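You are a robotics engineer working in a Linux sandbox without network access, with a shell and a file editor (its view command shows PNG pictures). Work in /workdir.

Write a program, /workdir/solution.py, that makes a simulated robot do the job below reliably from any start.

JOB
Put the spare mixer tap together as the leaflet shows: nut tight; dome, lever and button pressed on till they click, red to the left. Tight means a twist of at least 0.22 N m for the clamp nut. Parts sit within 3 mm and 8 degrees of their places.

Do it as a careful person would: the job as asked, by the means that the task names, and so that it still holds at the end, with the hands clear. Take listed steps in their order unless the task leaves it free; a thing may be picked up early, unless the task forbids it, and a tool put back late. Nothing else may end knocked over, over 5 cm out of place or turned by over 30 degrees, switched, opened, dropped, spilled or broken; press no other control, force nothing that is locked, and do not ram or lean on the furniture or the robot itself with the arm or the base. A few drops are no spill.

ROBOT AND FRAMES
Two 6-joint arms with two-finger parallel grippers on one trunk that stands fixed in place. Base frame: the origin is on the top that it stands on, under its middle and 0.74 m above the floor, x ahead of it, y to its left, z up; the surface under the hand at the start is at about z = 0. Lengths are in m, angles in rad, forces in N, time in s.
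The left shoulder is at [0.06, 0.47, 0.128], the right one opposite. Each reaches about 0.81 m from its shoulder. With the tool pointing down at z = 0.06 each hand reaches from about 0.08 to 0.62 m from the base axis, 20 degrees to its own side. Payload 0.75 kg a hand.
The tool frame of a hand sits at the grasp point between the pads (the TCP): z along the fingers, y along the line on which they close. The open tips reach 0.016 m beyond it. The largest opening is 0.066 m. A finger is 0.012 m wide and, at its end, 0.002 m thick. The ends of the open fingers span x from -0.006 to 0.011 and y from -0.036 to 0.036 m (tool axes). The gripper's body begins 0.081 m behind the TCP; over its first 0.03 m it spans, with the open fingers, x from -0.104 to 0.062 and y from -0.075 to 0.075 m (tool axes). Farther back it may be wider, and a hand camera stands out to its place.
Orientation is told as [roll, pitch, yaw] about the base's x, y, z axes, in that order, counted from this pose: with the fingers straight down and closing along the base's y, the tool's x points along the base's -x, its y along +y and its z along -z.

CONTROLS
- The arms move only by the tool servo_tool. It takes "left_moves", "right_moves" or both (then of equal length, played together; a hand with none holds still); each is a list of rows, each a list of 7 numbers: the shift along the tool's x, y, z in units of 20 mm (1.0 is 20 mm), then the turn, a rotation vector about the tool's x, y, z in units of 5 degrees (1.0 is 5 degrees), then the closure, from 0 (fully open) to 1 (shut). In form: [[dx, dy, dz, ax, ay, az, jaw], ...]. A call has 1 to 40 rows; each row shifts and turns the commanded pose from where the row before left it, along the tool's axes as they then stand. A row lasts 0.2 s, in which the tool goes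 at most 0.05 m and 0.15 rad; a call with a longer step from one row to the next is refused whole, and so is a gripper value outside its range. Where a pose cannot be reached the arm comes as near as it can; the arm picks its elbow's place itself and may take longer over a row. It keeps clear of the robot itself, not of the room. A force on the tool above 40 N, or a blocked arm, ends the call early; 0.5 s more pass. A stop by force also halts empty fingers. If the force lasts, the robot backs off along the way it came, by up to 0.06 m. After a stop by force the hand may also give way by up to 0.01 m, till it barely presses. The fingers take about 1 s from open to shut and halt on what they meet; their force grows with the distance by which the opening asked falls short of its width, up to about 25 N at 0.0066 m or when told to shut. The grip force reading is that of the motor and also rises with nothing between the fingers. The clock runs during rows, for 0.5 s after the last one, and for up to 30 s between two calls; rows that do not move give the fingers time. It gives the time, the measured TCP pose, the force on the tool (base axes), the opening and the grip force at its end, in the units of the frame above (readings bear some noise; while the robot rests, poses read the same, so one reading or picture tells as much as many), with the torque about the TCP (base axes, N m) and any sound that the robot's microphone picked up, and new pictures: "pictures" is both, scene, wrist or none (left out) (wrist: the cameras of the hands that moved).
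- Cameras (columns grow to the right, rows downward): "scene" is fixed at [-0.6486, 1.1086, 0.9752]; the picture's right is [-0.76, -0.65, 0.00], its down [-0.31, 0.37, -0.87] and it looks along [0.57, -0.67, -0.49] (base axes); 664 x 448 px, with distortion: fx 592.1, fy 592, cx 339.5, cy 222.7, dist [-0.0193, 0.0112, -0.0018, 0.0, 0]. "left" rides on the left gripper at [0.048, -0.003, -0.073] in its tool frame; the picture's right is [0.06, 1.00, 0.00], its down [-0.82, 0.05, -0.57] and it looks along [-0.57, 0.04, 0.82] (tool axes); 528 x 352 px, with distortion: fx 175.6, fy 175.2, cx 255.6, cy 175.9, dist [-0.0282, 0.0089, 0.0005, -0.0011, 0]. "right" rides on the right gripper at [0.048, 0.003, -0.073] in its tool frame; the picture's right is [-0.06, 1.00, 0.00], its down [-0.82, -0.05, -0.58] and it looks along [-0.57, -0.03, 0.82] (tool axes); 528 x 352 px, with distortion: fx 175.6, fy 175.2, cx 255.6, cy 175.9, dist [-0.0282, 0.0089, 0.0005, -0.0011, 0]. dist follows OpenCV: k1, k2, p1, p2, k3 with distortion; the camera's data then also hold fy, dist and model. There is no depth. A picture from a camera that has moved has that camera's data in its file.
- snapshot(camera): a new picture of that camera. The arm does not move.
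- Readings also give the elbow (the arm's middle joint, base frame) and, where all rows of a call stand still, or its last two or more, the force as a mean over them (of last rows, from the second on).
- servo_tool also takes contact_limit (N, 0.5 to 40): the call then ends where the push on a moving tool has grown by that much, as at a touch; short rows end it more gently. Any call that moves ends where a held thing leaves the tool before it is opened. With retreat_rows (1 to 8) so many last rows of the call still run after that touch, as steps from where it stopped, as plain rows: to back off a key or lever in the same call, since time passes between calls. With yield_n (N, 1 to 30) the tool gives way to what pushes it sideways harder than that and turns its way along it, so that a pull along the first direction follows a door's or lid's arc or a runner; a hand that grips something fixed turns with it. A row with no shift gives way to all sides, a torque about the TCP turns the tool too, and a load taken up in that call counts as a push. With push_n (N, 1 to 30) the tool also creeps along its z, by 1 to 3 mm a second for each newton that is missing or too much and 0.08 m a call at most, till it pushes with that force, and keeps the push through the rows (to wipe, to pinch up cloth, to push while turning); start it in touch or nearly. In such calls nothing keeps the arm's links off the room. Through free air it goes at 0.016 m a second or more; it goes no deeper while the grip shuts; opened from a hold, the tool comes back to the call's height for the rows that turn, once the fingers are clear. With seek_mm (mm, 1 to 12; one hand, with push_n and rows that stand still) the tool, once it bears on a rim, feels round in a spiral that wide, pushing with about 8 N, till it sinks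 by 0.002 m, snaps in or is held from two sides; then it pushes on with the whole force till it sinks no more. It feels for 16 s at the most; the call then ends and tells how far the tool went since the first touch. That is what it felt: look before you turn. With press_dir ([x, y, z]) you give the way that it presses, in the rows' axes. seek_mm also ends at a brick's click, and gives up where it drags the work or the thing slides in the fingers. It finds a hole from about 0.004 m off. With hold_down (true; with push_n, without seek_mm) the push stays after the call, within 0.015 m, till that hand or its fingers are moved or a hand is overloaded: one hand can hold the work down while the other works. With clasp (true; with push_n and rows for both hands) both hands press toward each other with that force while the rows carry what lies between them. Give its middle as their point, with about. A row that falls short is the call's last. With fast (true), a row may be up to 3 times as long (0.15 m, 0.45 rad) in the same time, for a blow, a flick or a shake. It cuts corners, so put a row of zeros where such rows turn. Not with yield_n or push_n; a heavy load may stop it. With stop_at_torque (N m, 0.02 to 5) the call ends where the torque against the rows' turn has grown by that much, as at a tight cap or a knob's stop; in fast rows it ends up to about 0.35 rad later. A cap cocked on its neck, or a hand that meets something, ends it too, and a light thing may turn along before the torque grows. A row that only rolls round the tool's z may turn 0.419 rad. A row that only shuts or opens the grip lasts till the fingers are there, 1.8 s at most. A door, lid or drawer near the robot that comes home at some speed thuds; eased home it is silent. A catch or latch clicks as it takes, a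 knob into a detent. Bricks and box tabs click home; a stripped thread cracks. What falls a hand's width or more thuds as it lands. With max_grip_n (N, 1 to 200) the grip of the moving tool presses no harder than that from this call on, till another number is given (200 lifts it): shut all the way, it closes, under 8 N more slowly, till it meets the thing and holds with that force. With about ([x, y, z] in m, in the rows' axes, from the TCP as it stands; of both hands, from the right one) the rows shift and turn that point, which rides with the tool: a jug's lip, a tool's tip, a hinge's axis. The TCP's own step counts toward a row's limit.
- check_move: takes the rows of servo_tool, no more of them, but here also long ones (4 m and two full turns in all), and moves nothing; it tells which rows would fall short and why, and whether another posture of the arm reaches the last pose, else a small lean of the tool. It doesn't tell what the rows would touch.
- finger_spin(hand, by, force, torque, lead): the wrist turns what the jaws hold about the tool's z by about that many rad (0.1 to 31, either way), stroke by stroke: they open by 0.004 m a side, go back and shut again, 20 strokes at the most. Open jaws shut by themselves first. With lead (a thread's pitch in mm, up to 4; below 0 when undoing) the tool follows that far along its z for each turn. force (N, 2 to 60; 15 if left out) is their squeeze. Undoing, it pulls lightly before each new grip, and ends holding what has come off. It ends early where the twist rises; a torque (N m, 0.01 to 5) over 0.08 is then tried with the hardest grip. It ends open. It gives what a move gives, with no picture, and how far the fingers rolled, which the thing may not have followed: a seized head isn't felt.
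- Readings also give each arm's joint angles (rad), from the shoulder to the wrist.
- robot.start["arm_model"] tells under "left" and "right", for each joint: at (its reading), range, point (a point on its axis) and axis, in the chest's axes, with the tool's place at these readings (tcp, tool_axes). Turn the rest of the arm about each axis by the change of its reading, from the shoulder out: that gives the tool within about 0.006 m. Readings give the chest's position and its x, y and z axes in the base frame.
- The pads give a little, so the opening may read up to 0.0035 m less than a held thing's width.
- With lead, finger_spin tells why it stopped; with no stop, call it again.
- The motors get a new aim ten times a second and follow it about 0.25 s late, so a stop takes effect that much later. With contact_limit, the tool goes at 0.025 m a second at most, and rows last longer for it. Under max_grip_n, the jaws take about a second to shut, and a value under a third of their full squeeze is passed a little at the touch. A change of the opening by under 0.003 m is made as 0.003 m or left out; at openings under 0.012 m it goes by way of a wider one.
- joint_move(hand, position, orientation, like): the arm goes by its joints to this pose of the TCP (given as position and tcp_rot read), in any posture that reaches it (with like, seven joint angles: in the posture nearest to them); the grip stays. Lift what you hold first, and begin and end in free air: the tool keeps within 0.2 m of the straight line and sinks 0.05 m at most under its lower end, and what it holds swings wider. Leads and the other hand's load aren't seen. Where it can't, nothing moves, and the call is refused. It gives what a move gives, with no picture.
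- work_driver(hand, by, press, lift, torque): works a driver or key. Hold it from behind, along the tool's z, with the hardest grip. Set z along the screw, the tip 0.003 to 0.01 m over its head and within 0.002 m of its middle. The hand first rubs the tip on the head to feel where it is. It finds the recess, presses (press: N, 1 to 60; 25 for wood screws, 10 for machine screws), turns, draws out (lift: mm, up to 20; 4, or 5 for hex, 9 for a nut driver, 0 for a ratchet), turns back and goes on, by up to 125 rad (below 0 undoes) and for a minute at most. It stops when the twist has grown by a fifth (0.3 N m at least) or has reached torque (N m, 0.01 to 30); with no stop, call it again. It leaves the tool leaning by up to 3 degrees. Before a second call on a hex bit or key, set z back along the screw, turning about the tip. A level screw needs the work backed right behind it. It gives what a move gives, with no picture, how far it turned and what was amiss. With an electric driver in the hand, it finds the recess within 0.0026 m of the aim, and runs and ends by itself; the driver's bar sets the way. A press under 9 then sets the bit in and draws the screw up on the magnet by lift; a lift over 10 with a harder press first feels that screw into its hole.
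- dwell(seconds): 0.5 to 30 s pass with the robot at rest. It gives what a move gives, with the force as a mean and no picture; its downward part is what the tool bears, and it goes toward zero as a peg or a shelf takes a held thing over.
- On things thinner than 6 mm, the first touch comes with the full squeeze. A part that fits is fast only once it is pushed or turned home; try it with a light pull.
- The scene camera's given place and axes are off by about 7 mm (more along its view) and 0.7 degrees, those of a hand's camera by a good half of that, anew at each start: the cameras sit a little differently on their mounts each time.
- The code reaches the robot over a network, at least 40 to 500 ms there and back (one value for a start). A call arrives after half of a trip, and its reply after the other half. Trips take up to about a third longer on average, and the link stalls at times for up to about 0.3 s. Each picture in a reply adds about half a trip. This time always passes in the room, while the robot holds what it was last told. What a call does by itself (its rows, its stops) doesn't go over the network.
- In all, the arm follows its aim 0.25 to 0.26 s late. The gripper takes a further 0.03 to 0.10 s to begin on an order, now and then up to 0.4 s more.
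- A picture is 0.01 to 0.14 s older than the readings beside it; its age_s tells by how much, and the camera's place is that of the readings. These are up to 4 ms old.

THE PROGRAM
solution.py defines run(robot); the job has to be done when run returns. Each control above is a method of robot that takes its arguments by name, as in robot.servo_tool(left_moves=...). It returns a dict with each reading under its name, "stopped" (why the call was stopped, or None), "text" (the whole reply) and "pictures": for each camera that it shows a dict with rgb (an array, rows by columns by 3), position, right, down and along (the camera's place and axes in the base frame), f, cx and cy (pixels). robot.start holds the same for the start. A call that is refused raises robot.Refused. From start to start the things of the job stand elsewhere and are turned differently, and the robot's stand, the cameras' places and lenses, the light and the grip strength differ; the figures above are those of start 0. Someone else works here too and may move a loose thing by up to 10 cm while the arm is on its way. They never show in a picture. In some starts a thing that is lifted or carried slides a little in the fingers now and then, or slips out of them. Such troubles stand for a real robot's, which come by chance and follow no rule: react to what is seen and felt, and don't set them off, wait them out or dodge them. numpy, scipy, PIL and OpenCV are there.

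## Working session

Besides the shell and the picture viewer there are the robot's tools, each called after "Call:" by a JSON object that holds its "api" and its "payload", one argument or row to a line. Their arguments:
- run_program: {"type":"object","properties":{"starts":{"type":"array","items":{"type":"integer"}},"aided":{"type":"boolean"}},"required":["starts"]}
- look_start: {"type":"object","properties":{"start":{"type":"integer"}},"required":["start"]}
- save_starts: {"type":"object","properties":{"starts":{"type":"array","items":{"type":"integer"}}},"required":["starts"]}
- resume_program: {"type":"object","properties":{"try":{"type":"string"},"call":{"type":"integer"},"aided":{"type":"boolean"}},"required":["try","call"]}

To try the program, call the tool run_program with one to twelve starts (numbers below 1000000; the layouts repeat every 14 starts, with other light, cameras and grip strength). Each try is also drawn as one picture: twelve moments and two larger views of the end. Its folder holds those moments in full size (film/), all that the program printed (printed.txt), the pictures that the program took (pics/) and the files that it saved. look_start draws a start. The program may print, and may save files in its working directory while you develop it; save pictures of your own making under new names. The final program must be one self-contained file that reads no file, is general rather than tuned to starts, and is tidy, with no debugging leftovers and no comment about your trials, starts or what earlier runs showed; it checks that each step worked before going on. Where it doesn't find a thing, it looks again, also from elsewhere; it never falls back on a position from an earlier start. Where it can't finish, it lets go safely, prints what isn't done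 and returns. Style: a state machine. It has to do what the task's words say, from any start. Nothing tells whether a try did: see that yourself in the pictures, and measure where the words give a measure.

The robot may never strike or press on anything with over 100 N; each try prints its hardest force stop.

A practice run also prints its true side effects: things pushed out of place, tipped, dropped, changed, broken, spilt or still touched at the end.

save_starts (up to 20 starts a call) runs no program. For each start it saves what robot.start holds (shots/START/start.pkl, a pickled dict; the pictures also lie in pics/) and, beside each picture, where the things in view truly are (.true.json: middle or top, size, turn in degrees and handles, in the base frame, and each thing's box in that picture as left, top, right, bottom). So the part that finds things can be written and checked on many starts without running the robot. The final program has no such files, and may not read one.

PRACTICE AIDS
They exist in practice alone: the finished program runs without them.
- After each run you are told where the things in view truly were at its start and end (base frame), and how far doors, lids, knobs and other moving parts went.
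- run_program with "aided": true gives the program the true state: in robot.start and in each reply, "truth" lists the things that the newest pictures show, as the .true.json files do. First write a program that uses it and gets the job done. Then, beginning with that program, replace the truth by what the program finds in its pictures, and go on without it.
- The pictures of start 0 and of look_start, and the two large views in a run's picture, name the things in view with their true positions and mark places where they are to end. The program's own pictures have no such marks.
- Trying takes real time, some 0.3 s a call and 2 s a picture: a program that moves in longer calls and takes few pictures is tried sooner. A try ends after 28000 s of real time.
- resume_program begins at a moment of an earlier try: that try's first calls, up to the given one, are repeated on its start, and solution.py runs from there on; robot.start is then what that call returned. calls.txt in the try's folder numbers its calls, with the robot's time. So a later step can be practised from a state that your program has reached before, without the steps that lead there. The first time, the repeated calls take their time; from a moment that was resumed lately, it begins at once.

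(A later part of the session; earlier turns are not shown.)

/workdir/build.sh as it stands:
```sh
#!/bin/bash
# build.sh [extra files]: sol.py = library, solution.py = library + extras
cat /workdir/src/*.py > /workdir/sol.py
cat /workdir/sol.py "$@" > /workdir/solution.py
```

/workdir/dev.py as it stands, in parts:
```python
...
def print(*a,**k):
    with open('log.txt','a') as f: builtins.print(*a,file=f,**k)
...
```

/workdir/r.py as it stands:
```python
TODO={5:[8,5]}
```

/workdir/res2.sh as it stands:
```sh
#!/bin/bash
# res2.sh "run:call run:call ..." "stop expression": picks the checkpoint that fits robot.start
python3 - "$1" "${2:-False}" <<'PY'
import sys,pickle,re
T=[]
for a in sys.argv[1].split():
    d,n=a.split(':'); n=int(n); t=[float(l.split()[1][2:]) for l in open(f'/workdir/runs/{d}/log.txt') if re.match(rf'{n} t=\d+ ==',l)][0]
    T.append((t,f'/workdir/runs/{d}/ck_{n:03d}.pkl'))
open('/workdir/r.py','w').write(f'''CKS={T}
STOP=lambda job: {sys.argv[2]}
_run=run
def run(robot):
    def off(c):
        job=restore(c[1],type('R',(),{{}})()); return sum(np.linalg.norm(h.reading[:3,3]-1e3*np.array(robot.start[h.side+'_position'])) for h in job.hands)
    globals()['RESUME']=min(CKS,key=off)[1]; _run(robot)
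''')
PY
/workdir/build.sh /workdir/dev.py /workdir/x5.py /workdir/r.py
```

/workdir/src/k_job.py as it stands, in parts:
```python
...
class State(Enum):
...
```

```bash
cd /workdir && cat src/h_parts.py src/g_search.py; cat x5.py dev.py
```

```text
# ---------------------------------------------------------------- the parts, in the leaflet's order

RIM_GAP = 46        # the opening with which the fingertips pass just outside the tap's body
ANY_GRIP = tuple((angle, 0.0) for angle in np.radians(np.arange(0, 360, 15)))
ON_FLATS = tuple((angle, 0.0) for angle in np.radians([0, 90, 180, 270]))
ALONG_ARM = ((0.0, 0.0), (np.pi, 0.0))
ACROSS_HANDLE = tuple((np.radians(side + skew), abs(skew) / 300) for side in (90, -90) for skew in range(-30, 31, 10))
UPRIGHT, UPSIDE_DOWN = np.eye(3), rotation([0, np.pi, 0])
ON_SIDES = [rotation([0, side * np.pi / 2, 0]) for side in (-1, 1)]


def tipped(angle, attitude):
    return rotation([angle, 0, 0]) @ attitude


def foot_grips(depth, angles):
    """Poses of the tool that hold a part by its foot."""
    leans = [rotation(UP * angle) @ rotation([0, lean, 0])
             for angle in np.radians(angles) for lean in np.radians([-30, -15, 0, 15, 30])]
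    return [pose(UP * depth - axes @ PADS, axes) for axes in leans]


def flank_grips(middle):
    """Poses of the tool that hold something round, whose axis is the z of a frame, from any side."""
    level = [tool_axes(yaw, np.pi / 2 + lean) @ rotation(UP * roll)
             for yaw in np.radians(np.arange(0, 360, 15)) for lean in (-0.35, 0, 0.35) for roll in (0, np.pi)]
    return [middle @ pose(-axes @ (PADS - 5 * UP), axes) for axes in level]


@dataclass(frozen=True)
class Fallen:
    """How a part is found and held when it has fallen over."""
    shape: Shape
    score: float            # the least evidence that counts as a sighting
    attitudes: list         # in which it comes to lie
    grips: list             # poses of the tool in the part's frame
    width: float            # the opening in these grips


FALLEN_SPOUT = Fallen(WHOLE_SPOUT, 0.24, [UPRIGHT, tipped(0.8, UPRIGHT), UPSIDE_DOWN, *ON_SIDES],
                      flank_grips(SPOUT.tubes[1].frame @ pose(32 * UP)), 20)
FALLEN_CARTRIDGE = Fallen(WHOLE_CARTRIDGE, 0.5, [UPRIGHT, ON_SIDES[0]], flank_grips(pose(14 * UP)), 34.5)
FALLEN_NUT = Fallen(WHOLE_NUT, 0.68, [tipped(0.2, UPRIGHT), tipped(0.2, UPSIDE_DOWN)],
                    foot_grips(6, range(0, 360, 30)), 53)
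FALLEN_DOME = Fallen(WHOLE_DOME, 0.4, FALLEN_NUT.attitudes, foot_grips(7, range(0, 360, 30)), 55.4)
FALLEN_LEVER = Fallen(WHOLE_LEVER, 0.4, [UPRIGHT, tipped(0.3, UPSIDE_DOWN), tipped(-0.3, UPSIDE_DOWN)],
                      foot_grips(6, (0, 180)), 42.8)
FALLEN_BUTTON = Fallen(WHOLE_BUTTON, 0.5, [UPRIGHT, UPSIDE_DOWN, ON_SIDES[0]],
                       foot_grips(5, range(0, 360, 30)) + flank_grips(pose(-3 * UP)), 23)


@dataclass(frozen=True)
class Part:
    name: str
    shape: Shape
    score: float            # the least match that counts as a sighting
    side: int               # 1 if it is laid out on the left, -1 on the right
    height: float
    rim: float              # height of its foot where it has to be in line with the tap,
    rest: float             # where it is let go,
    seat: float             # and on the finished tap
    hold: float             # height on it at which it is gripped,
    depth: float            # how far the fingertips reach below that,
    width: float            # and the opening in the grip
    press: tuple            # the opening with which the fingertips press it down, and the height on it where they do
    grips: tuple = ANY_GRIP     # headings of the tool in the part's frame, each with a cost
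    force: float = FULL_GRIP
    aside: float = 0.0      # distance of the grip from its axis
    pad: float = 0.0        # height of the pad that it is laid out on
    keyed: bool = False     # goes on in one direction only
    swivels: bool = False   # can be turned to the front when it is on
    clicks: bool = False
    fallen: Fallen = None

    @property
    def over(self):
        """How far its top stands over the fingertips in the grip."""
        return self.height - self.hold + self.depth

    @property
    def wobble(self):
        """How far it may tilt in the fingers during one move."""
        return 0.004 if self.force == FULL_GRIP else 0.025


PARTS = [
    Part("base seal", SEAL, score=1.0, side=1, height=4, rim=108, rest=107, seat=32,
         hold=2, depth=3.2, width=5, press=(RIM_GAP, 4), force=15, aside=24, pad=8),
    Part("chrome plinth", PLINTH, score=0.88, side=-1, height=10, rim=108, rest=36, seat=36,
         hold=7, depth=2, width=54.7, press=(RIM_GAP, 10)),
    Part("lower bearing ring", RING, score=1.0, side=1, height=5, rim=108, rest=46, seat=46,
         hold=2.5, depth=4.5, width=52, press=(RIM_GAP, 5), force=15, pad=8),
    Part("swivel spout", SPOUT, score=0.8, side=1, height=40, rim=108, rest=51, seat=51,
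         hold=36, depth=3, width=52.5, press=(RIM_GAP, 40), grips=ALONG_ARM, swivels=True, fallen=FALLEN_SPOUT),
    Part("upper bearing ring", RING, score=1.0, side=1, height=5, rim=108, rest=91, seat=91,
         hold=2.5, depth=4.5, width=52, press=(RIM_GAP, 5), force=15, pad=8),
    Part("cartridge", CARTRIDGE, score=0.68, side=-1, height=64, rim=108, rest=84, seat=74,
         hold=56, depth=4, width=7.9, press=(17, 50), grips=ON_FLATS, keyed=True, fallen=FALLEN_CARTRIDGE),
    Part("clamp nut", NUT, score=0.9, side=-1, height=16, rim=113, rest=102, seat=97.3,
         hold=10, depth=4, width=48, press=(36, 16), fallen=FALLEN_NUT),
    Part("chrome dome", DOME, score=0.76, side=-1, height=22, rim=114, rest=101, seat=100,
         hold=8, depth=3, width=55.4, press=(29, 22), clicks=True, fallen=FALLEN_DOME),
    Part("lever", LEVER, score=0.85, side=-1, height=28, rim=138, rest=124.5, seat=123.5,
         hold=10, depth=5, width=42.8, press=(24, 23), grips=ACROSS_HANDLE, keyed=True, clicks=True,
         fallen=FALLEN_LEVER),
    Part("index button", BUTTON, score=0.95, side=1, height=11, rim=152, rest=147, seat=146,
         hold=7, depth=2, width=23, press=(6, 11), swivels=True, clicks=True, fallen=FALLEN_BUTTON),
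]
NUT_PITCH, NUT_TORQUE = 1.5, 0.3
SPOUT_DROOP = pose(axes=rotation([0.025, 0, 0]))        # on the tap, under the weight of its arm
MEETING = np.array([300.0, 0.0, 290.0])        # where one hand passes a part to the other
MARGIN = 28.0       # between the top of the tap and what passes over it


def hanging(low, tilt):
    """The pose on the tap of a ring that has caught on the rim, with its low side toward a heading."""
    middle = (20.7 - 21.2 * np.cos(tilt)) * heading(low) + UP * (BODY_TOP - 21 * np.sin(tilt))
    return pose(middle, rotation(tilt * np.cross(UP, heading(low))))


# ---------------------------------------------------------------- the table

class Bench:
    """The trays, the tap as far as it is built, and the one piece that is being worked on."""

    def __init__(self, belief):
        self.belief = belief
        self.trays = [Thing(belief, paint + " tray", tray(paint), 0.6) for paint in ("green", "yellow")]
        self.tap = Thing(belief, "tap body", BODY, 0.8)
        self.piece = Thing(belief, None, None, None)
        self.landmarks = self.trays + [self.tap]
        self.things = self.landmarks + [self.piece]
        self.seated = []        # each part on the tap, with its pose there

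    def take_up(self, part):
        self.piece.forget()
        self.piece.name, self.piece.shape, self.piece.score = part.name, part.shape, part.score

    def restack(self):
        """Gives the tap the shape that it has with the seated parts on it.  Thin ones blur into the stack."""
        shapes = []
        for number, (part, frame) in enumerate(self.seated):
            distinct = part.height > 20 or number > len(self.seated) - 3
            shapes.append((part.shape if distinct else replace(part.shape, edges=[])).moved(frame))
        paints = [*BODY.paints[-2:], shapes[-1].paints[0], circle(48, BOARD_TOP, "wood")]
        self.tap.shape = replace(sum(shapes, BODY), paints=paints)
        self.tap.score = 0.5

    def clearance(self):
        """The height at which fingertips and loads pass over the tap."""
        tops = [BODY_TOP] + [frame[2, 3] + part.height for part, frame in self.seated]
        return max(tops) + MARGIN

    def on_axis(self, height):
        return placed(self.tap.pose(), UP * height)

    def floor(self, points):
        """The height of what lies under each point."""
        heights = np.zeros(len(points))
        surfaces = [((97, 137), TRAY_FLOOR), ((97, 137), TRAY_FLOOR), ((90, 70), BOARD_TOP)]
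        for thing, (size, top) in zip(self.landmarks, surfaces):
            if thing.known:
                heights[(np.abs(placed(inverse(thing.pose()), points)[:, :2]) < size).all(1)] = top
        return heights

    def behind_tap(self, points, eye, margin):
        back = inverse(self.tap.pose())
        return any(replace(tube, inner=0).hides(placed(back, points), placed(back, eye), margin).any()
                   for tube in self.tap.shape.tubes)

    def leaves_room(self, tool):
        """Whether an open gripper in this pose keeps off the tap."""
        corners = np.array([(4, 36, 10), (4, 44, -5), (-10, 51, -25), (15, 51, -25), (-104, 75, -81), (62, 75, -81)])
        hull = placed(tool, np.vstack([corners, corners * [1, -1, 1], corners[4:] * [1, 0, 1]]))
        return not self.behind_tap(hull, tool[:3, 3] + UP * 1000, 6)

    def clears_floor(self, tool, gap):
        """Whether a gripper with this gap keeps its fingertips off what is under them, and its body well off."""
        tips = placed(tool, [(x, side * (gap / 2 + 2), 17) for x in (-6, 11) for side in (-1, 1)])
        body = placed(tool, [(x, y, -81) for x in (-104, 62) for y in (-75, 75)])
        return (tips[:, 2] > self.floor(tips)).all() and body[:, 2].min() > BOARD_TOP + 5

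    def straddles(self, tool, gap):
        """Whether fingertips with this gap in this pose meet the rim of a tray or the edge of the board."""
        tips = placed(tool, [(x, y, 17) for x in (-6, 11) for y in np.linspace(-gap / 2 - 7, gap / 2 + 7, 9)])
        return np.ptp(self.floor(tips)) > 0 and tips[:, 2].min() < BOARD_TOP + 4

    def slips(self, thing):
        """How a thing may have moved unnoticed: a little, and a lot."""
        if thing.parent is self.tap:
            return doubt(0, 1.5, 0.005, 0.06), doubt(1.5, 5, 0.12, 0.15)
        if thing.parent:
            return doubt(1.5, 1.5, 0.05, 0.05), doubt(4, 4, 0.15, 0.15)
        return doubt(4, 0, 0, 0.05), doubt(8, 4, 0.2, 0.12) if thing is self.piece else doubt(10, 0, 0, 0.12)

    def update(self, shot):
        """Follows all things in a picture.  Returns for each whether it was found, or None if it was out of view."""
        found = dict.fromkeys(self.things)
        for thing in self.things:
            if thing.known and np.linalg.norm(thing.pose()[:3, 3] - shot.hand.camera()[:3, 3]) < 480:
                least = 0.55 if thing in self.trays or thing.shape is SEAL or thing.shape is RING else 0.45
                share = follow(thing, shot, self.things, least, self.slips(thing))
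                found[thing] = None if share is None else share >= least
        if found[self.piece] and self.piece.parent in (None, self.tap, shot.hand):
            self.measure_turn(shot)
        return found

    def measure_turn(self, shot):
        """Measures the turn of a button by its colours, and that of a spout on the tap by its arm."""
        piece, turn = self.piece, None
        if piece.shape is BUTTON:
            turn, sigma = button_turn(shot, piece.pose()), 0.025
        elif piece.shape is SPOUT and piece.parent is self.tap:
            turn, sigma = spout_turn(shot, piece.pose()), 0.008
        if turn is not None:
            piece.loosen(doubt(0, 0, 0, abs(turn)))
            self.belief.measure(piece.seen_from(shot)[5:], [turn], [sigma])

    def spot(self, thing, shot, pad=0.0):
        """Searches a picture for a thing.  Returns whether it was found."""
        is_piece = thing is self.piece
        saved, base = self.belief.save(), thing.base

        def floor(points):
            return self.floor(points) + pad if is_piece else np.zeros(len(points))

        def doubtful(frame):
            """The tap mirrors other things, and of a tray on the far side there is only a corner to be seen."""
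            if is_piece:
                return self.behind_tap(frame[None, :3, 3], shot.hand.camera()[:3, 3], 3)
            return thing in self.trays and shot.hand.sign * frame[1, 3] < 0

        for score, frame in search(thing.shape, shot, floor, np.array([340.0, 0, 0]), 500):
            if score < thing.score or doubtful(frame):
                continue
            sight(thing, shot, frame, doubt(0, 0.3 + 0.6 * pad, 0.003))
            if (track(thing, shot, self.things, 0.55) or 0) >= 0.55:
                return True
            self.belief.restore(saved)
            thing.base = base
        return False

    def spot_on_tap(self, part, shot, turn):
        """Searches a picture for the piece at any height on the tap.  Returns whether it was found."""
        piece, saved, fits = self.piece, self.belief.save(), []
        paint = Shape([], part.shape.tubes, part.shape.paints[:1])
        frames = [pose(UP * height) for height in np.arange(part.seat, part.rim + 4, 4)]
        if part.press[0] == RIM_GAP and part.height <= 10:
            frames += [hanging(low * np.pi / 4, tilt) for low in range(8) for tilt in (0.22, 0.42)]
        for frame in frames:
            self.belief.restore(saved)
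            sigmas = doubt(2, 2, 0.07, 0.15) if frame[2, 3] > part.rim - 10 else doubt(0.5, 2, 0.04, 0.15)
            piece.put(frame @ turned(turn), sigmas, self.tap)
            share = track(piece, shot, self.things, 0) or 0
            hidden = Shape([], self.tap.shape.tubes, []).moved(inverse(piece.local()))
            score = share + 0.5 * match(paint + hidden, shot, piece.pose(), np.zeros((1, 3)))[0]
            if score > 0.5 and piece.local()[2, 3] > part.seat - 1.7:
                fits.append((score, piece.base, self.belief.save()))
        _, piece.base, best = max(fits, key=lambda fit: fit[0], default=(0, None, saved))
        self.belief.restore(best)
        if fits:
            self.measure_turn(shot)
        else:
            piece.forget()
        return piece.known

    def survey(self, shot):
        """Follows the landmarks in a picture, and searches it for those that are not where they were."""
        found = self.update(shot)
        for thing in self.landmarks:
            if found[thing] is False or not thing.known:
                found[thing] = self.spot(thing, shot)
        return found


# ---------------------------------------------------------------- choosing a grip

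def grip_pose(part, frame, axes):
    """The tool's pose that holds a part with the middle of the pads' ends."""
    point = placed(frame, UP * part.hold) - part.aside * unit(np.cross(frame[:3, 2], heading(tool_yaw(axes))))
    return pose(point - axes @ (PADS - part.depth * UP), axes)


def backed_off(tool, over, gap):
< truncated lines 285-355 >
...       options = []
        for angle, cost in ANY_GRIP if part.shape is CARTRIDGE else part.grips:
            grip = grip_pose(part, pose(), tool_axes(angle, lean))
            crossed = abs((held @ grip)[1, 1]) < 0.26 and (held @ grip)[2, 2] < 0.25
            if not crossed or best_turn(taker, bench, part, inverse(grip), 0.63) is None:
                continue
            for slant in (0, np.pi / 4, np.pi / 2):
                for roll in np.radians(np.arange(0, 360, 30)):
                    tool = pose(MEETING, tool_axes(giver.sign * np.pi / 2, slant)) @ turned(roll)
                    frame = tool @ inverse(grip)
                    strain = max(giver.strain(frame @ inverse(held)),
                                 taker.strain(tool, frame @ backed_off(grip, part.over, 80)))
                    if strain < 2.7 and placed(frame, part.fallen.shape.points)[:, 2].min() > bench.clearance() + 30:
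                        options.append((strain + cost + abs((held @ grip)[1, 1]), frame, tool))
        for _, frame, tool in sorted(options, key=lambda option: option[0])[:4]:
            if giver.clears_body(frame @ inverse(held)) and taker.clears_body(tool @ pose(-100 * UP)):
                return frame, tool[:3, :3]
    return None


def best_fallen_grip(hands, bench, part):
    """The hand and the grip with which a fallen piece is lifted so that it can be passed on, or None."""
    frame, gap, options = bench.piece.pose(), wide_of(part.fallen.width), []
    for hand in hands:
        for grip in part.fallen.grips:
            tool = frame @ grip
            if lean_of(tool) < 0.8 and bench.leaves_room(tool) and bench.clears_floor(tool, gap):
                strain = hand.strain(tool, tool @ pose(-100 * UP), raised(tool, bench.clearance()))
                options.append((lean_of(tool) + 0.15 * strain + bench.straddles(tool, gap), hand, grip))
    for cost, hand, grip in sorted(options, key=lambda option: option[0])[:12]:
        if cost < np.inf and hand.clears_body(raised(frame @ grip, 150), frame @ grip):
            if best_meeting(hand, hands[hand is hands[0]], bench, part, inverse(grip)):
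                return hand, grip
    return None


# ---------------------------------------------------------------- searching a picture

def match(shape, shot, frame, shifts):
    """How well a picture shows a shape at a frame, for each of some small shifts of it."""
    back = inverse(shot.hand.camera())
    to_camera = back @ frame
    eye, shifts = inverse(to_camera)[:3, 3], np.float32(shifts @ back[:3, :3].T)[:, None]
    points, _, looks, number = shape.visible(shape.paints, eye)
    spots = shot.pixels(np.float32(placed(to_camera, points)) + shifts)
    paints = [sample(shot.evidence(looks[number == k][0]), spots[:, number == k]).mean(1) for k in np.unique(number)]
    score = 0.5 * sum(paints) / len(shape.paints) + np.zeros(len(shifts))
    if shape.edges:
        points, tangents, _, _ = shape.outline(eye)
        edges = shot.runs_along(placed(to_camera, points), tangents @ to_camera[:3, :3].T, shifts)
        score += edges.sum(1) / max(len(points), 1)
    return score


def key_turn(shot, frame):
    """The turn that brings a cartridge's key to the light strip on its flank; None if this side shows none."""
    eye = placed(inverse(frame), shot.hand.camera()[:3, 3])
    angles = np.arctan2(eye[1], eye[0]) + np.radians(np.arange(-44, 45, 2))

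    def lightness(radius, heights):
        red = shot.colours(frame, [[radius * heading(angle) + UP * z for z in heights] for angle in angles])[0]
        return np.log(10 + red.mean(1))

    key, flank = lightness(19.3, range(20, 33, 2)), lightness(17.2, range(4, 12, 2))
    contrast = np.convolve(key - flank, np.ones(7) / 7, "valid")
    return angles[3 + contrast.argmax()] + np.pi / 2 if contrast.max() > 0.6 else None


def button_turn(shot, frame):
    """The turn that brings a button's halves to the red and the blue in a picture; None if they are not clear."""
    angles = np.linspace(0, 2 * np.pi, 90, endpoint=False)
    spokes = [[radius * heading(angle) + UP * 11 for radius in (5, 6, 7, 8)] for angle in angles]
    red, _, blue = shot.colours(frame, spokes)
    toward_blue = np.mean(np.tanh(5 * np.log((blue + 10) / (red + 10)) + 0.5).mean(1) * np.exp(1j * angles))
    return np.angle(toward_blue) if abs(toward_blue) > 0.52 else None


def spout_turn(shot, frame):
    """The turn that brings a spout's arm and nozzle to those in a picture; None if they are not clear."""
    turns = np.linspace(-0.25, 0.25, 51)
    scores = [match(SPOUT_ARM, shot, frame @ turned(turn), np.zeros((1, 3)))[0] for turn in turns]
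    return turns[np.argmax(scores)] if max(scores) > 0.5 else None


def square(half, count):
    """Level shifts on a grid."""
    steps = np.linspace(-half, half, count)
    return np.stack(np.meshgrid(steps, steps, [0]), -1).reshape(-1, 3)


def search(shape, shot, floor, middle, radius):
    """The best few scores and poses of a shape that stands upright within a radius of a point.

    floor gives the heights at which it would stand."""
    core, back = shape.core(), inverse(shot.hand.camera())
    step, slack = (2.5, 2.0) if core.edges else (12.5, 50.0)
    cell = square((50 - step) / 2, int(50 / step))
    rings = int(radius / 50 + 0.5)
    places, scores = [], []
    for centre in square(50 * rings, 2 * rings + 1) + middle * [1, 1, 0]:
        near = placed(back, centre + cell)
        in_view = shot.shows(shot.pixels(near)).any() and near[:, 2].min() > 60
        if in_view and np.hypot(*(centre - middle)[:2]) < radius + 35:
            places.append(centre + cell + UP * floor(centre + cell)[:, None])
            scores.append(match(core, shot, pose(places[-1].mean(0)), places[-1] - places[-1].mean(0)))
    if not places:
        return []
    places, scores, found = np.vstack(places), np.concatenate(scores), []
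    yaws = np.arange(0, 2 * np.pi, 0.06) if len(core.edges) < len(shape.edges) else np.zeros(1)
    while len(found) < 3 and scores.max() > (0.3 if core.edges else 0.1):
        place = places[scores.argmax()]
        scores[np.linalg.norm(places - place, axis=1) < 25 + 2 * slack] = 0
        turns, shifts = yaws, square(slack, 3 if core.edges else 11)
        for _ in range(3):
            table = np.array([match(shape, shot, pose(place) @ turned(yaw), shifts) for yaw in turns])
            best, shift = np.unravel_index(table.argmax(), table.shape)
            place, yaw = place + shifts[shift], turns[best]
            spacing = shifts[1, 1] - shifts[0, 1] + shifts[1, 0] - shifts[0, 0]
            turns, shifts = yaw + np.diff(turns[:2]).sum() * np.linspace(-1, 1, min(len(turns), 5)), square(spacing, 5)
        found.append((table.max(), pose(place) @ turned(yaw)))
    return sorted(found, key=lambda item: -item[0])


def sight(thing, shot, frame, sigmas):
    """Takes a thing to stand at a frame, as near as a search of this picture tells."""
    thing.put(frame, doubt(60, 0, 0, 0.5) + sigmas)
    relative = thing.seen_from(shot)
    ray = unit(placed(inverse(frame), shot.hand.camera()[:3, 3]))
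    across = 3.0 if thing.shape.tubes else 8.0
    thing.belief.measure(np.vstack([(np.eye(3) - np.outer(ray, ray)) @ relative[:3], relative[5]]), np.zeros(4),
                         [across, across, across, 0.06])


# ---- dev tracing
RESUME=None
def trace(job,robot):
    g=globals()
    def p(*a): print(len(robot.log)-1+robot.first,f"t={robot.last.get('time_s',0):.0f}",*a)
    def truth(t):
        c=[u for u in robot.last.get('truth',[]) if SH.get(u['name']) is (BODY if t is job.tap else job.part.shape)]
        if not c or not t.known: return ''
        u=min(c,key=lambda u:np.linalg.norm(np.array(u['centre'])*1e3-t.pose()[:3,3]))
        if 'yaw' not in u: return ''
        if u.get('tilt',0)>12 and job.part.fallen: return 'centre err %s tilt %.0f true %s'%((placed(t.pose(),job.part.fallen.shape.centre)-np.array(u['centre'])*1e3).round(1),np.degrees(tilt_of(t.pose())),u['tilt'])
        e=difference(t.pose(),truth_pose(u))*DEG
        return '%s err %s y%.0f true z%.0f tilt%s'%(t.name.split()[-1],e[:3].round(1),e[5],u['foot_top_z'][0]*1e3,u.get('tilt'))
    shares={}
    f0=g['follow']
    def follow(thing,*a):
        q=f0(thing,*a)
        if q is not None: shares[thing.name.split()[0 if 'tray' in thing.name else -1]]=round(float(q),2)
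        return q
    g['follow']=follow
    u0=Bench.update
    def update(b,shot):
        shares.clear(); r=u0(b,shot); t=job.piece; rel=''
        if t.known and job.tap.known and np.hypot(*(t.pose()-job.tap.pose())[:2,3])<20:
            e=inverse(job.tap.pose())@t.pose(); rel='ON %s y%.1f t%.1f'%(e[:3,3].round(1),np.degrees(yaw_of(e)),np.degrees(tilt_of(e)))
        p('look',shot.hand.side[0],' '.join(f'{k}:{v}' for k,v in shares.items()),rel,'|',truth(t),'|',truth(job.tap) if rel else '')
        cv2.imwrite(f'o_{len(robot.log)-1+robot.first:03d}.jpg',draw(shot,b.things),[1,80]); return r
    Bench.update=update
    s0=g['search']
    def search(shape,*a):
        r=s0(shape,*a); p('search',[(round(float(s),2),*map(int,f[:2,3]),int(np.degrees(yaw_of(f)))) for s,f in r]); return r
    g['search']=search
    s1=g['search_fallen']
    def search_fallen(shape,a,V,*b):
        r=s1(shape,a,V,*b); p('fallen',len(V),[(round(float(s),2),*map(int,placed(f,shape.centre)),int(np.degrees(tilt_of(f)))) for s,f in r[:9:2]]); return r
    g['search_fallen']=search_fallen
    o0=Bench.spot_on_tap
    def spot_on_tap(b,*a):
        r=o0(b,*a); p('ON TAP?',r,(b.piece.local()[:3,3],round(np.degrees(tilt_of(b.piece.local())))) if b.piece.known else ''); return r
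    Bench.spot_on_tap=spot_on_tap
    for name in ('key_turn','button_turn','spout_turn'):
        def wrapped(*a,f=g[name],name=name):
            r=f(*a); p('   ',name,None if r is None else '%.1f'%np.degrees(wrap(r))); return r
        g[name]=wrapped
    m0=Hand.move
    def move(h,*goals,**k):
        r=m0(h,*goals,**k)
        if k.get('onward'):
            e=difference(h.pose(),goals[-1]); o=heading(h.outward(h.pose()[:3,3])); F=np.array(robot.last[h.side+'_force'])
            p('   step z%.1f e[%.1f %.1f %.1f] lead %.1f op %.1f F[%.0f %.0f]'%(job.lowest(h.pose()),e[:3]@o,e[:3]@np.cross(UP,o),e[2],h.lead(),h.opening,F@o,F[2]),'lean %.0f roll %.0f'%(np.degrees(np.arccos(-h.pose()[2,2])),np.degrees(wrap(tool_yaw(h.pose())-h.outward(h.pose()[:3,3])))),np.round(robot.last[h.side+'_ft_torque'][2],2) if 'stop_at_torque' in k else '')
        return r
    Hand.move=move
    g0=Hand.grip
    def grip(h,*a):
        g0(h,*a); p('grip',a,'->',h.opening)
    Hand.grip=grip
    while job.state is not State.DONE and not (STOP and STOP(job)):
        p('==',job.part.name,job.state.name); _P(open(f'ck_{len(robot.log)-1+robot.first:03d}.pkl','wb')).dump(job)
        job.step()
    p('== END waiting',len(job.waiting))
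STOP=None
def run(robot):
    robot=Log(robot)
    try: trace(restore(RESUME,robot) if RESUME else Job(robot),robot)
    except Exception: print(traceback.format_exc()); builtins.print(traceback.format_exc()[-300:])
    finally: robot.save()
# ---- dev harness
import pickle,time,os,traceback,builtins
def print(*a,**k):
    with open('log.txt','a') as f: builtins.print(*a,file=f,**k)
if not os.getcwd().startswith('/workdir/runs'): print=builtins.print
np.set_printoptions(precision=2,suppress=True,linewidth=220)
SH={'tap body':BODY,'base seal':SEAL,'chrome plinth':PLINTH,'bearing ring':RING,'swivel spout':SPOUT,'tap cartridge':CARTRIDGE,'clamp nut':NUT,'chrome dome':DOME,'tap lever':LEVER,'index button':BUTTON,'green tray':tray('green'),'yellow tray':tray('yellow')}
OFF={'swivel spout':62.5,'tap lever':32.5,'tap cartridge':1.5}
def truth_pose(t):
    return pose((t['centre'][0]*1e3,t['centre'][1]*1e3,t['foot_top_z'][0]*1e3))@turned(np.radians(t['yaw']))@pose((0,OFF.get(t['name'],0),0))
def extra(r): return [l for l in r['text'].split('\n') if not l.startswith(('time_s','left_','right_','chest','stops so far'))and 'joints allow' not in l and l.strip()]
class Log:
    def __init__(s,robot):
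        s._r=robot; s.start=robot.start; s.Refused=robot.Refused; s.log=[('start',{},s.pack(robot.start),None)]; s.note=None; s.last=robot.start
    def pack(s,r):
        r=dict(r); r['pictures']={c:{**p,'rgb':cv2.imencode('.png',p['rgb'])[1]} for c,p in (r.get('pictures') or {}).items() if c!='scene'}; return r
    def __getattr__(s,n):
        f=getattr(s._r,n)
        def g(**k):
            r=f(**k); s.log.append((n,k,s.pack(r),s.note))
            if n=='check_move':
                if 'body' in r['text']: print('   >>',len(s.log)-1,'check: body')
                return r
            s.last=r
            if extra(r): print('   >>',len(s.log)-1,n,extra(r))
            return r
        return g
    def save(s): pickle.dump(s.log,open('log.pkl','wb'))
def load_log(run):
    L=pickle.load(open(run+'/log.pkl','rb'))
    for e in L:
        for p in (e[2].get('pictures') or {}).values():
            if p['rgb'].ndim<3: p['rgb']=cv2.imdecode(p['rgb'],1)
    return L
def draw(shot,things,k=2):
    im=cv2.resize(shot.rgb[...,::-1],None,fx=k,fy=k,interpolation=cv2.INTER_CUBIC)
    for t in things:
        if t.known:
            for u in Outline(t,shot,things).spots: cv2.circle(im,(int((u[0]+.5)*k*16),int((u[1]+.5)*k*16)),6*k,(255,0,255),-1,cv2.LINE_AA,4)
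    return im
def truth_things(B,truth,sig=.4):
    order=['green tray','yellow tray','tap body']; things=[]
    for t in sorted(truth,key=lambda t:order.index(t['name']) if t['name'] in order else 9):
        if t['name'] in SH and 'yaw' in t:
            th=Thing(B,t['name'],SH[t['name']],0); th.put(truth_pose(t),doubt(sig if t['name'] not in OFF else 1,.1,.001,.006)); things.append(th)
    return things
DEG=np.array([1,1,1,57.3,57.3,57.3])
class _P(pickle.Pickler):
    def persistent_id(s,o):
        if isinstance(o,Log): return ('robot',)
        if isinstance(o,Enum): return ('enum',type(o).__name__,o.name)
        if isinstance(o,type) and globals().get(o.__name__) is o and o.__module__==Log.__module__: return ('g',o.__name__)
        if isinstance(o,Shape):
            for k,v in globals().items():
                if v is o: return ('g',k)
        if type(o).__name__=='Fallen': return ('g',[k for k,v in globals().items() if v is o][0])
        if type(o).__name__=='Part':
            return ('part',[i for i,p in enumerate(PARTS) if p is o][0])
class _U(pickle.Unpickler):
    def persistent_load(s,k):
        return s.robot if k[0]=='robot' else globals()[k[1]][k[2]] if k[0]=='enum' else PARTS[k[1]] if k[0]=='part' else globals()[k[1]]
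def checkpoint(job,robot,what=''):
    n=len(robot.log)-1+robot.first; _P(open(f'ck_{n:03d}.pkl','wb')).dump(job); print('CHECKPOINT',n,what)
def restore(path,robot):
    u=_U(open(path,'rb')); u.robot=robot; robot.first=int(path.split('_')[-1][:-4]); job=u.load(); [job.__dict__.setdefault(k,v) for k,v in dict(vacated={},grasp=job.part,may_have_fallen=False).items()]; return job
Log.first=0
```

```bash
cd /workdir && sed -i 's/if max(scores) > 0.5 else None/if max(scores) > 0.4 else None/' src/g_search.py && ./res2.sh "083_start62:242 083_start66:226 083_start67:245 083_start69:230 083_start70:220 083_start63:212" "len(job.waiting)<7" && python3 -c "import sol; print('ok')" && cat r.py && for a in 62:242 66:226 67:245 69:230 70:220 63:212; do grep "^${a#*:} .*==" runs/083_start${a%:*}/log.txt; done
```

```text
ok
CKS=[(428.0, '/workdir/runs/083_start62/ck_242.pkl'), (379.0, '/workdir/runs/083_start66/ck_226.pkl'), (435.0, '/workdir/runs/083_start67/ck_245.pkl'), (481.0, '/workdir/runs/083_start69/ck_230.pkl'), (411.0, '/workdir/runs/083_start70/ck_220.pkl'), (384.0, '/workdir/runs/083_start63/ck_212.pkl')]
STOP=lambda job: len(job.waiting)<7
_run=run
def run(robot):
    def off(c):
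        job=restore(c[1],type('R',(),{})()); return sum(np.linalg.norm(h.reading[:3,3]-1e3*np.array(robot.start[h.side+'_position'])) for h in job.hands)
    globals()['RESUME']=min(CKS,key=off)[1]; _run(robot)
242 t=428 == swivel spout FASTEN
226 t=379 == swivel spout FASTEN
245 t=435 == swivel spout FASTEN
230 t=481 == swivel spout FASTEN
230 t=481 == swivel spout CHECK
220 t=411 == swivel spout FASTEN
212 t=384 == swivel spout FASTEN
212 t=384 == swivel spout CHECK
```

```bash
cd /workdir && cat >> r.py <<'E'
_restore=restore
def restore(p,r):
    job=_restore(p,r); job.state=State.FASTEN; return job
E
./build.sh dev.py x5.py r.py; ls runs | tail -3
```

```text
083_start70
083_start71
083_start72
```

Call:
{"api": "resume_program", "payload": {
  "try": "083_start62",
  "call": 242,
  "aided": true
}}

```text
start 62: the program ran to its end; ended at 462 s after 20 calls; force stops 1, the hardest at 40 N; side effects: none; picture: runs/084_start62/film.png
truly, at the start (base frame, m): tap body middle [0.284, -0.021, 0.054], turned 114.0 degrees; base seal middle [0.261, 0.187, 0.014], turned -88.0 degrees; chrome plinth middle [0.245, -0.236, 0.009], turned -88.0 degrees; bearing ring middle [0.349, 0.19, 0.015], turned -88.0 degrees; swivel spout middle [0.378, 0.279, 0.033], turned -88.0 degrees; bearing ring middle [0.437, 0.193, 0.015], turned -88.0 degrees; tap cartridge middle [0.423, -0.319, 0.036], turned -88.0 degrees; clamp nut middle [0.333, -0.234, 0.012], turned -88.0 degrees; chrome dome middle [0.421, -0.231, 0.015], turned -88.0 degrees; tap lever middle [0.289, -0.323, 0.018], turned -88.0 degrees; index button middle [0.276, 0.376, 0.006], turned -89.0 degrees; green tray middle [0.348, 0.234, 0.013], turned -88.0 degrees; yellow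 tray middle [0.335, -0.277, 0.006], turned -88.0 degrees; tap leaflet middle [0.61, -0.052, 0.133], turned -89.0 degrees
truly, at the end (base frame, m): tap body middle [0.284, -0.021, 0.054], turned 114.0 degrees; base seal middle [0.284, -0.022, 0.034], turned -94.0 degrees; chrome plinth middle [0.284, -0.022, 0.041], turned -69.0 degrees; bearing ring middle [0.349, 0.19, 0.015], turned -88.0 degrees; swivel spout middle [0.342, 0.004, 0.079], turned 114.0 degrees; bearing ring middle [0.284, -0.022, 0.049], turned -125.0 degrees; tap cartridge middle [0.423, -0.319, 0.036], turned -88.0 degrees; clamp nut middle [0.333, -0.234, 0.012], turned -88.0 degrees; chrome dome middle [0.421, -0.231, 0.015], turned -88.0 degrees; tap lever middle [0.289, -0.323, 0.018], turned -88.0 degrees; index button middle [0.276, 0.376, 0.006], turned -89.0 degrees; yellow tray middle [0.335, -0.277, 0.006], turned -88.0 degrees; green tray middle [0.348, 0.234, 0.013], turned -88.0 degrees; yellow tea towel middle [0.288, -0.587, 0.028], its own corners [[0.285, -0.63, 0.001], [0.256, -0.708, 0.001], [0.338, -0.592, 0.001], [0.334, -0.452, 0.001]], 19% lying open; tap leaflet middle [0.61, -0.052, 0.133], turned -89.0 degrees
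```

Call:
{"api": "resume_program", "payload": {
  "try": "083_start66",
  "call": 226,
  "aided": true
}}

```text
start 66: the program ran to its end; ended at 387 s after 5 calls; force stops 0; side effects: none; picture: runs/085_start66/film.png
truly, at the start (base frame, m): tap body middle [0.331, -0.007, 0.054], turned 109.0 degrees; base seal middle [0.252, 0.191, 0.014], turned -90.0 degrees; chrome plinth middle [0.249, -0.229, 0.009], turned -84.0 degrees; bearing ring middle [0.34, 0.191, 0.015], turned -90.0 degrees; swivel spout middle [0.372, 0.279, 0.033], turned -90.0 degrees; bearing ring middle [0.428, 0.191, 0.015], turned -90.0 degrees; tap cartridge middle [0.432, -0.299, 0.036], turned -84.0 degrees; clamp nut middle [0.337, -0.22, 0.012], turned -84.0 degrees; chrome dome middle [0.424, -0.212, 0.015], turned -84.0 degrees; tap lever middle [0.298, -0.313, 0.018], turned -84.0 degrees; index button middle [0.217, 0.363, 0.006], turned -86.0 degrees; yellow tray middle [0.341, -0.264, 0.006], turned -84.0 degrees; green tray middle [0.34, 0.235, 0.013], turned -90.0 degrees; tap leaflet middle [0.615, -0.015, 0.133], turned -90.0 degrees
truly, at the end (base frame, m): tap body middle [0.331, -0.008, 0.054], turned 109.0 degrees; base seal middle [0.331, -0.008, 0.034], turned -86.0 degrees; chrome plinth middle [0.331, -0.008, 0.041], turned -69.0 degrees; bearing ring middle [0.34, 0.191, 0.015], turned -90.0 degrees; swivel spout middle [0.391, 0.013, 0.079], turned 109.0 degrees; bearing ring middle [0.331, -0.008, 0.049], turned -120.0 degrees; tap cartridge middle [0.432, -0.299, 0.036], turned -84.0 degrees; clamp nut middle [0.337, -0.22, 0.012], turned -84.0 degrees; chrome dome middle [0.424, -0.212, 0.015], turned -84.0 degrees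; tap lever middle [0.298, -0.313, 0.018], turned -84.0 degrees; index button middle [0.217, 0.363, 0.006], turned -86.0 degrees; green tray middle [0.34, 0.235, 0.013], turned -90.0 degrees; yellow tray middle [0.341, -0.264, 0.006], turned -84.0 degrees; tap leaflet middle [0.615, -0.015, 0.133], turned -90.0 degrees; yellow tea towel middle [0.288, -0.587, 0.028], its own corners [[0.285, -0.63, 0.001], [0.256, -0.708, 0.001], [0.338, -0.592, 0.001], [0.334, -0.453, 0.001]], 19% lying open
```

```bash
cd /workdir && cut -c1-200 runs/084_start62/log.txt | grep -v step; echo; cut -c1-200 runs/085_start66/log.txt
```

```text
242 t=428 == swivel spout FASTEN
244 t=431     spout_turn 0.6
244 t=431 look l yellow:0.92 body:0.73 spout:0.65 ON [-0.8  0.2 52.5] y-1.8 t1.3 | spout err [-4.3  1.3  5.6] y-0 true z47 tilt2 | body err [-3.9  1.5  0.1] y1 true z0 tilt0
246 t=434     spout_turn 0.0
246 t=434 look l yellow:0.92 body:0.64 spout:0.64 ON [-0.9  0.2 52.4] y-2.0 t1.3 | spout err [-4.2  1.2  5.4] y-0 true z47 tilt2 | body err [-3.8  1.4  0.1] y1 true z0 tilt0
248 t=439     spout_turn None
248 t=439 look l yellow:0.86 body:0.72 spout:0.69 ON [-0.8  0.3 52. ] y-0.7 t0.7 | spout err [-4.2  1.1  5. ] y1 true z47 tilt2 | body err [-3.8  1.3  0. ] y1 true z0 tilt0
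251 t=443 grip (0,) -> 52.699999999999996
253 t=446 grip (66.0,) -> 65.9
257 t=454     spout_turn None
257 t=454 look l green:1.0 yellow:0.94 body:0.72 spout:0.68 ON [-0.3  0.3 52.7] y-1.6 t1.3 | spout err [-5.2  1.9  5.7] y-1 true z47 tilt2 | body err [-4.   1.7  0. ] y1 true z0 tilt0
259 t=458     spout_turn 0.0
259 t=458 look l yellow:0.91 body:0.77 spout:0.61 ON [-0.9  0.  52.5] y-0.7 t1.3 | spout err [-4.7  1.2  5.5] y0 true z47 tilt2 | body err [-4.   1.4  0. ] y1 true z0 tilt0
259 t=458 == swivel spout CHECK
262 t=462     spout_turn None
262 t=462 look l green:1.0 yellow:0.88 body:0.71 spout:0.72 ON [-0.9  0.1 52.4] y-0.7 t1.3 | spout err [-4.7  1.4  5.5] y0 true z47 tilt2 | body err [-4.   1.6  0. ] y1 true z0 tilt0
262 t=462 == END waiting 6

226 t=379 == swivel spout FASTEN
228 t=382     spout_turn 0.0
228 t=382 look l yellow:0.93 body:0.7 spout:0.76 ON [-0.3  0.4 52.7] y0.5 t1.5 | spout err [1.  2.4 6.8] y0 true z46 tilt2 | body err [2.3 3.2 0.2] y-0 true z0 tilt0
228 t=382 == swivel spout CHECK
231 t=387     spout_turn None
231 t=387 look l green:1.0 yellow:0.96 body:0.73 spout:0.77 ON [-0.3  0.4 52.1] y3.9 t1.4 | spout err [0.9 2.5 6.3] y4 true z46 tilt2 | body err [2.1 3.4 0.2] y-0 true z0 tilt0
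231 t=387 == END waiting 6
```

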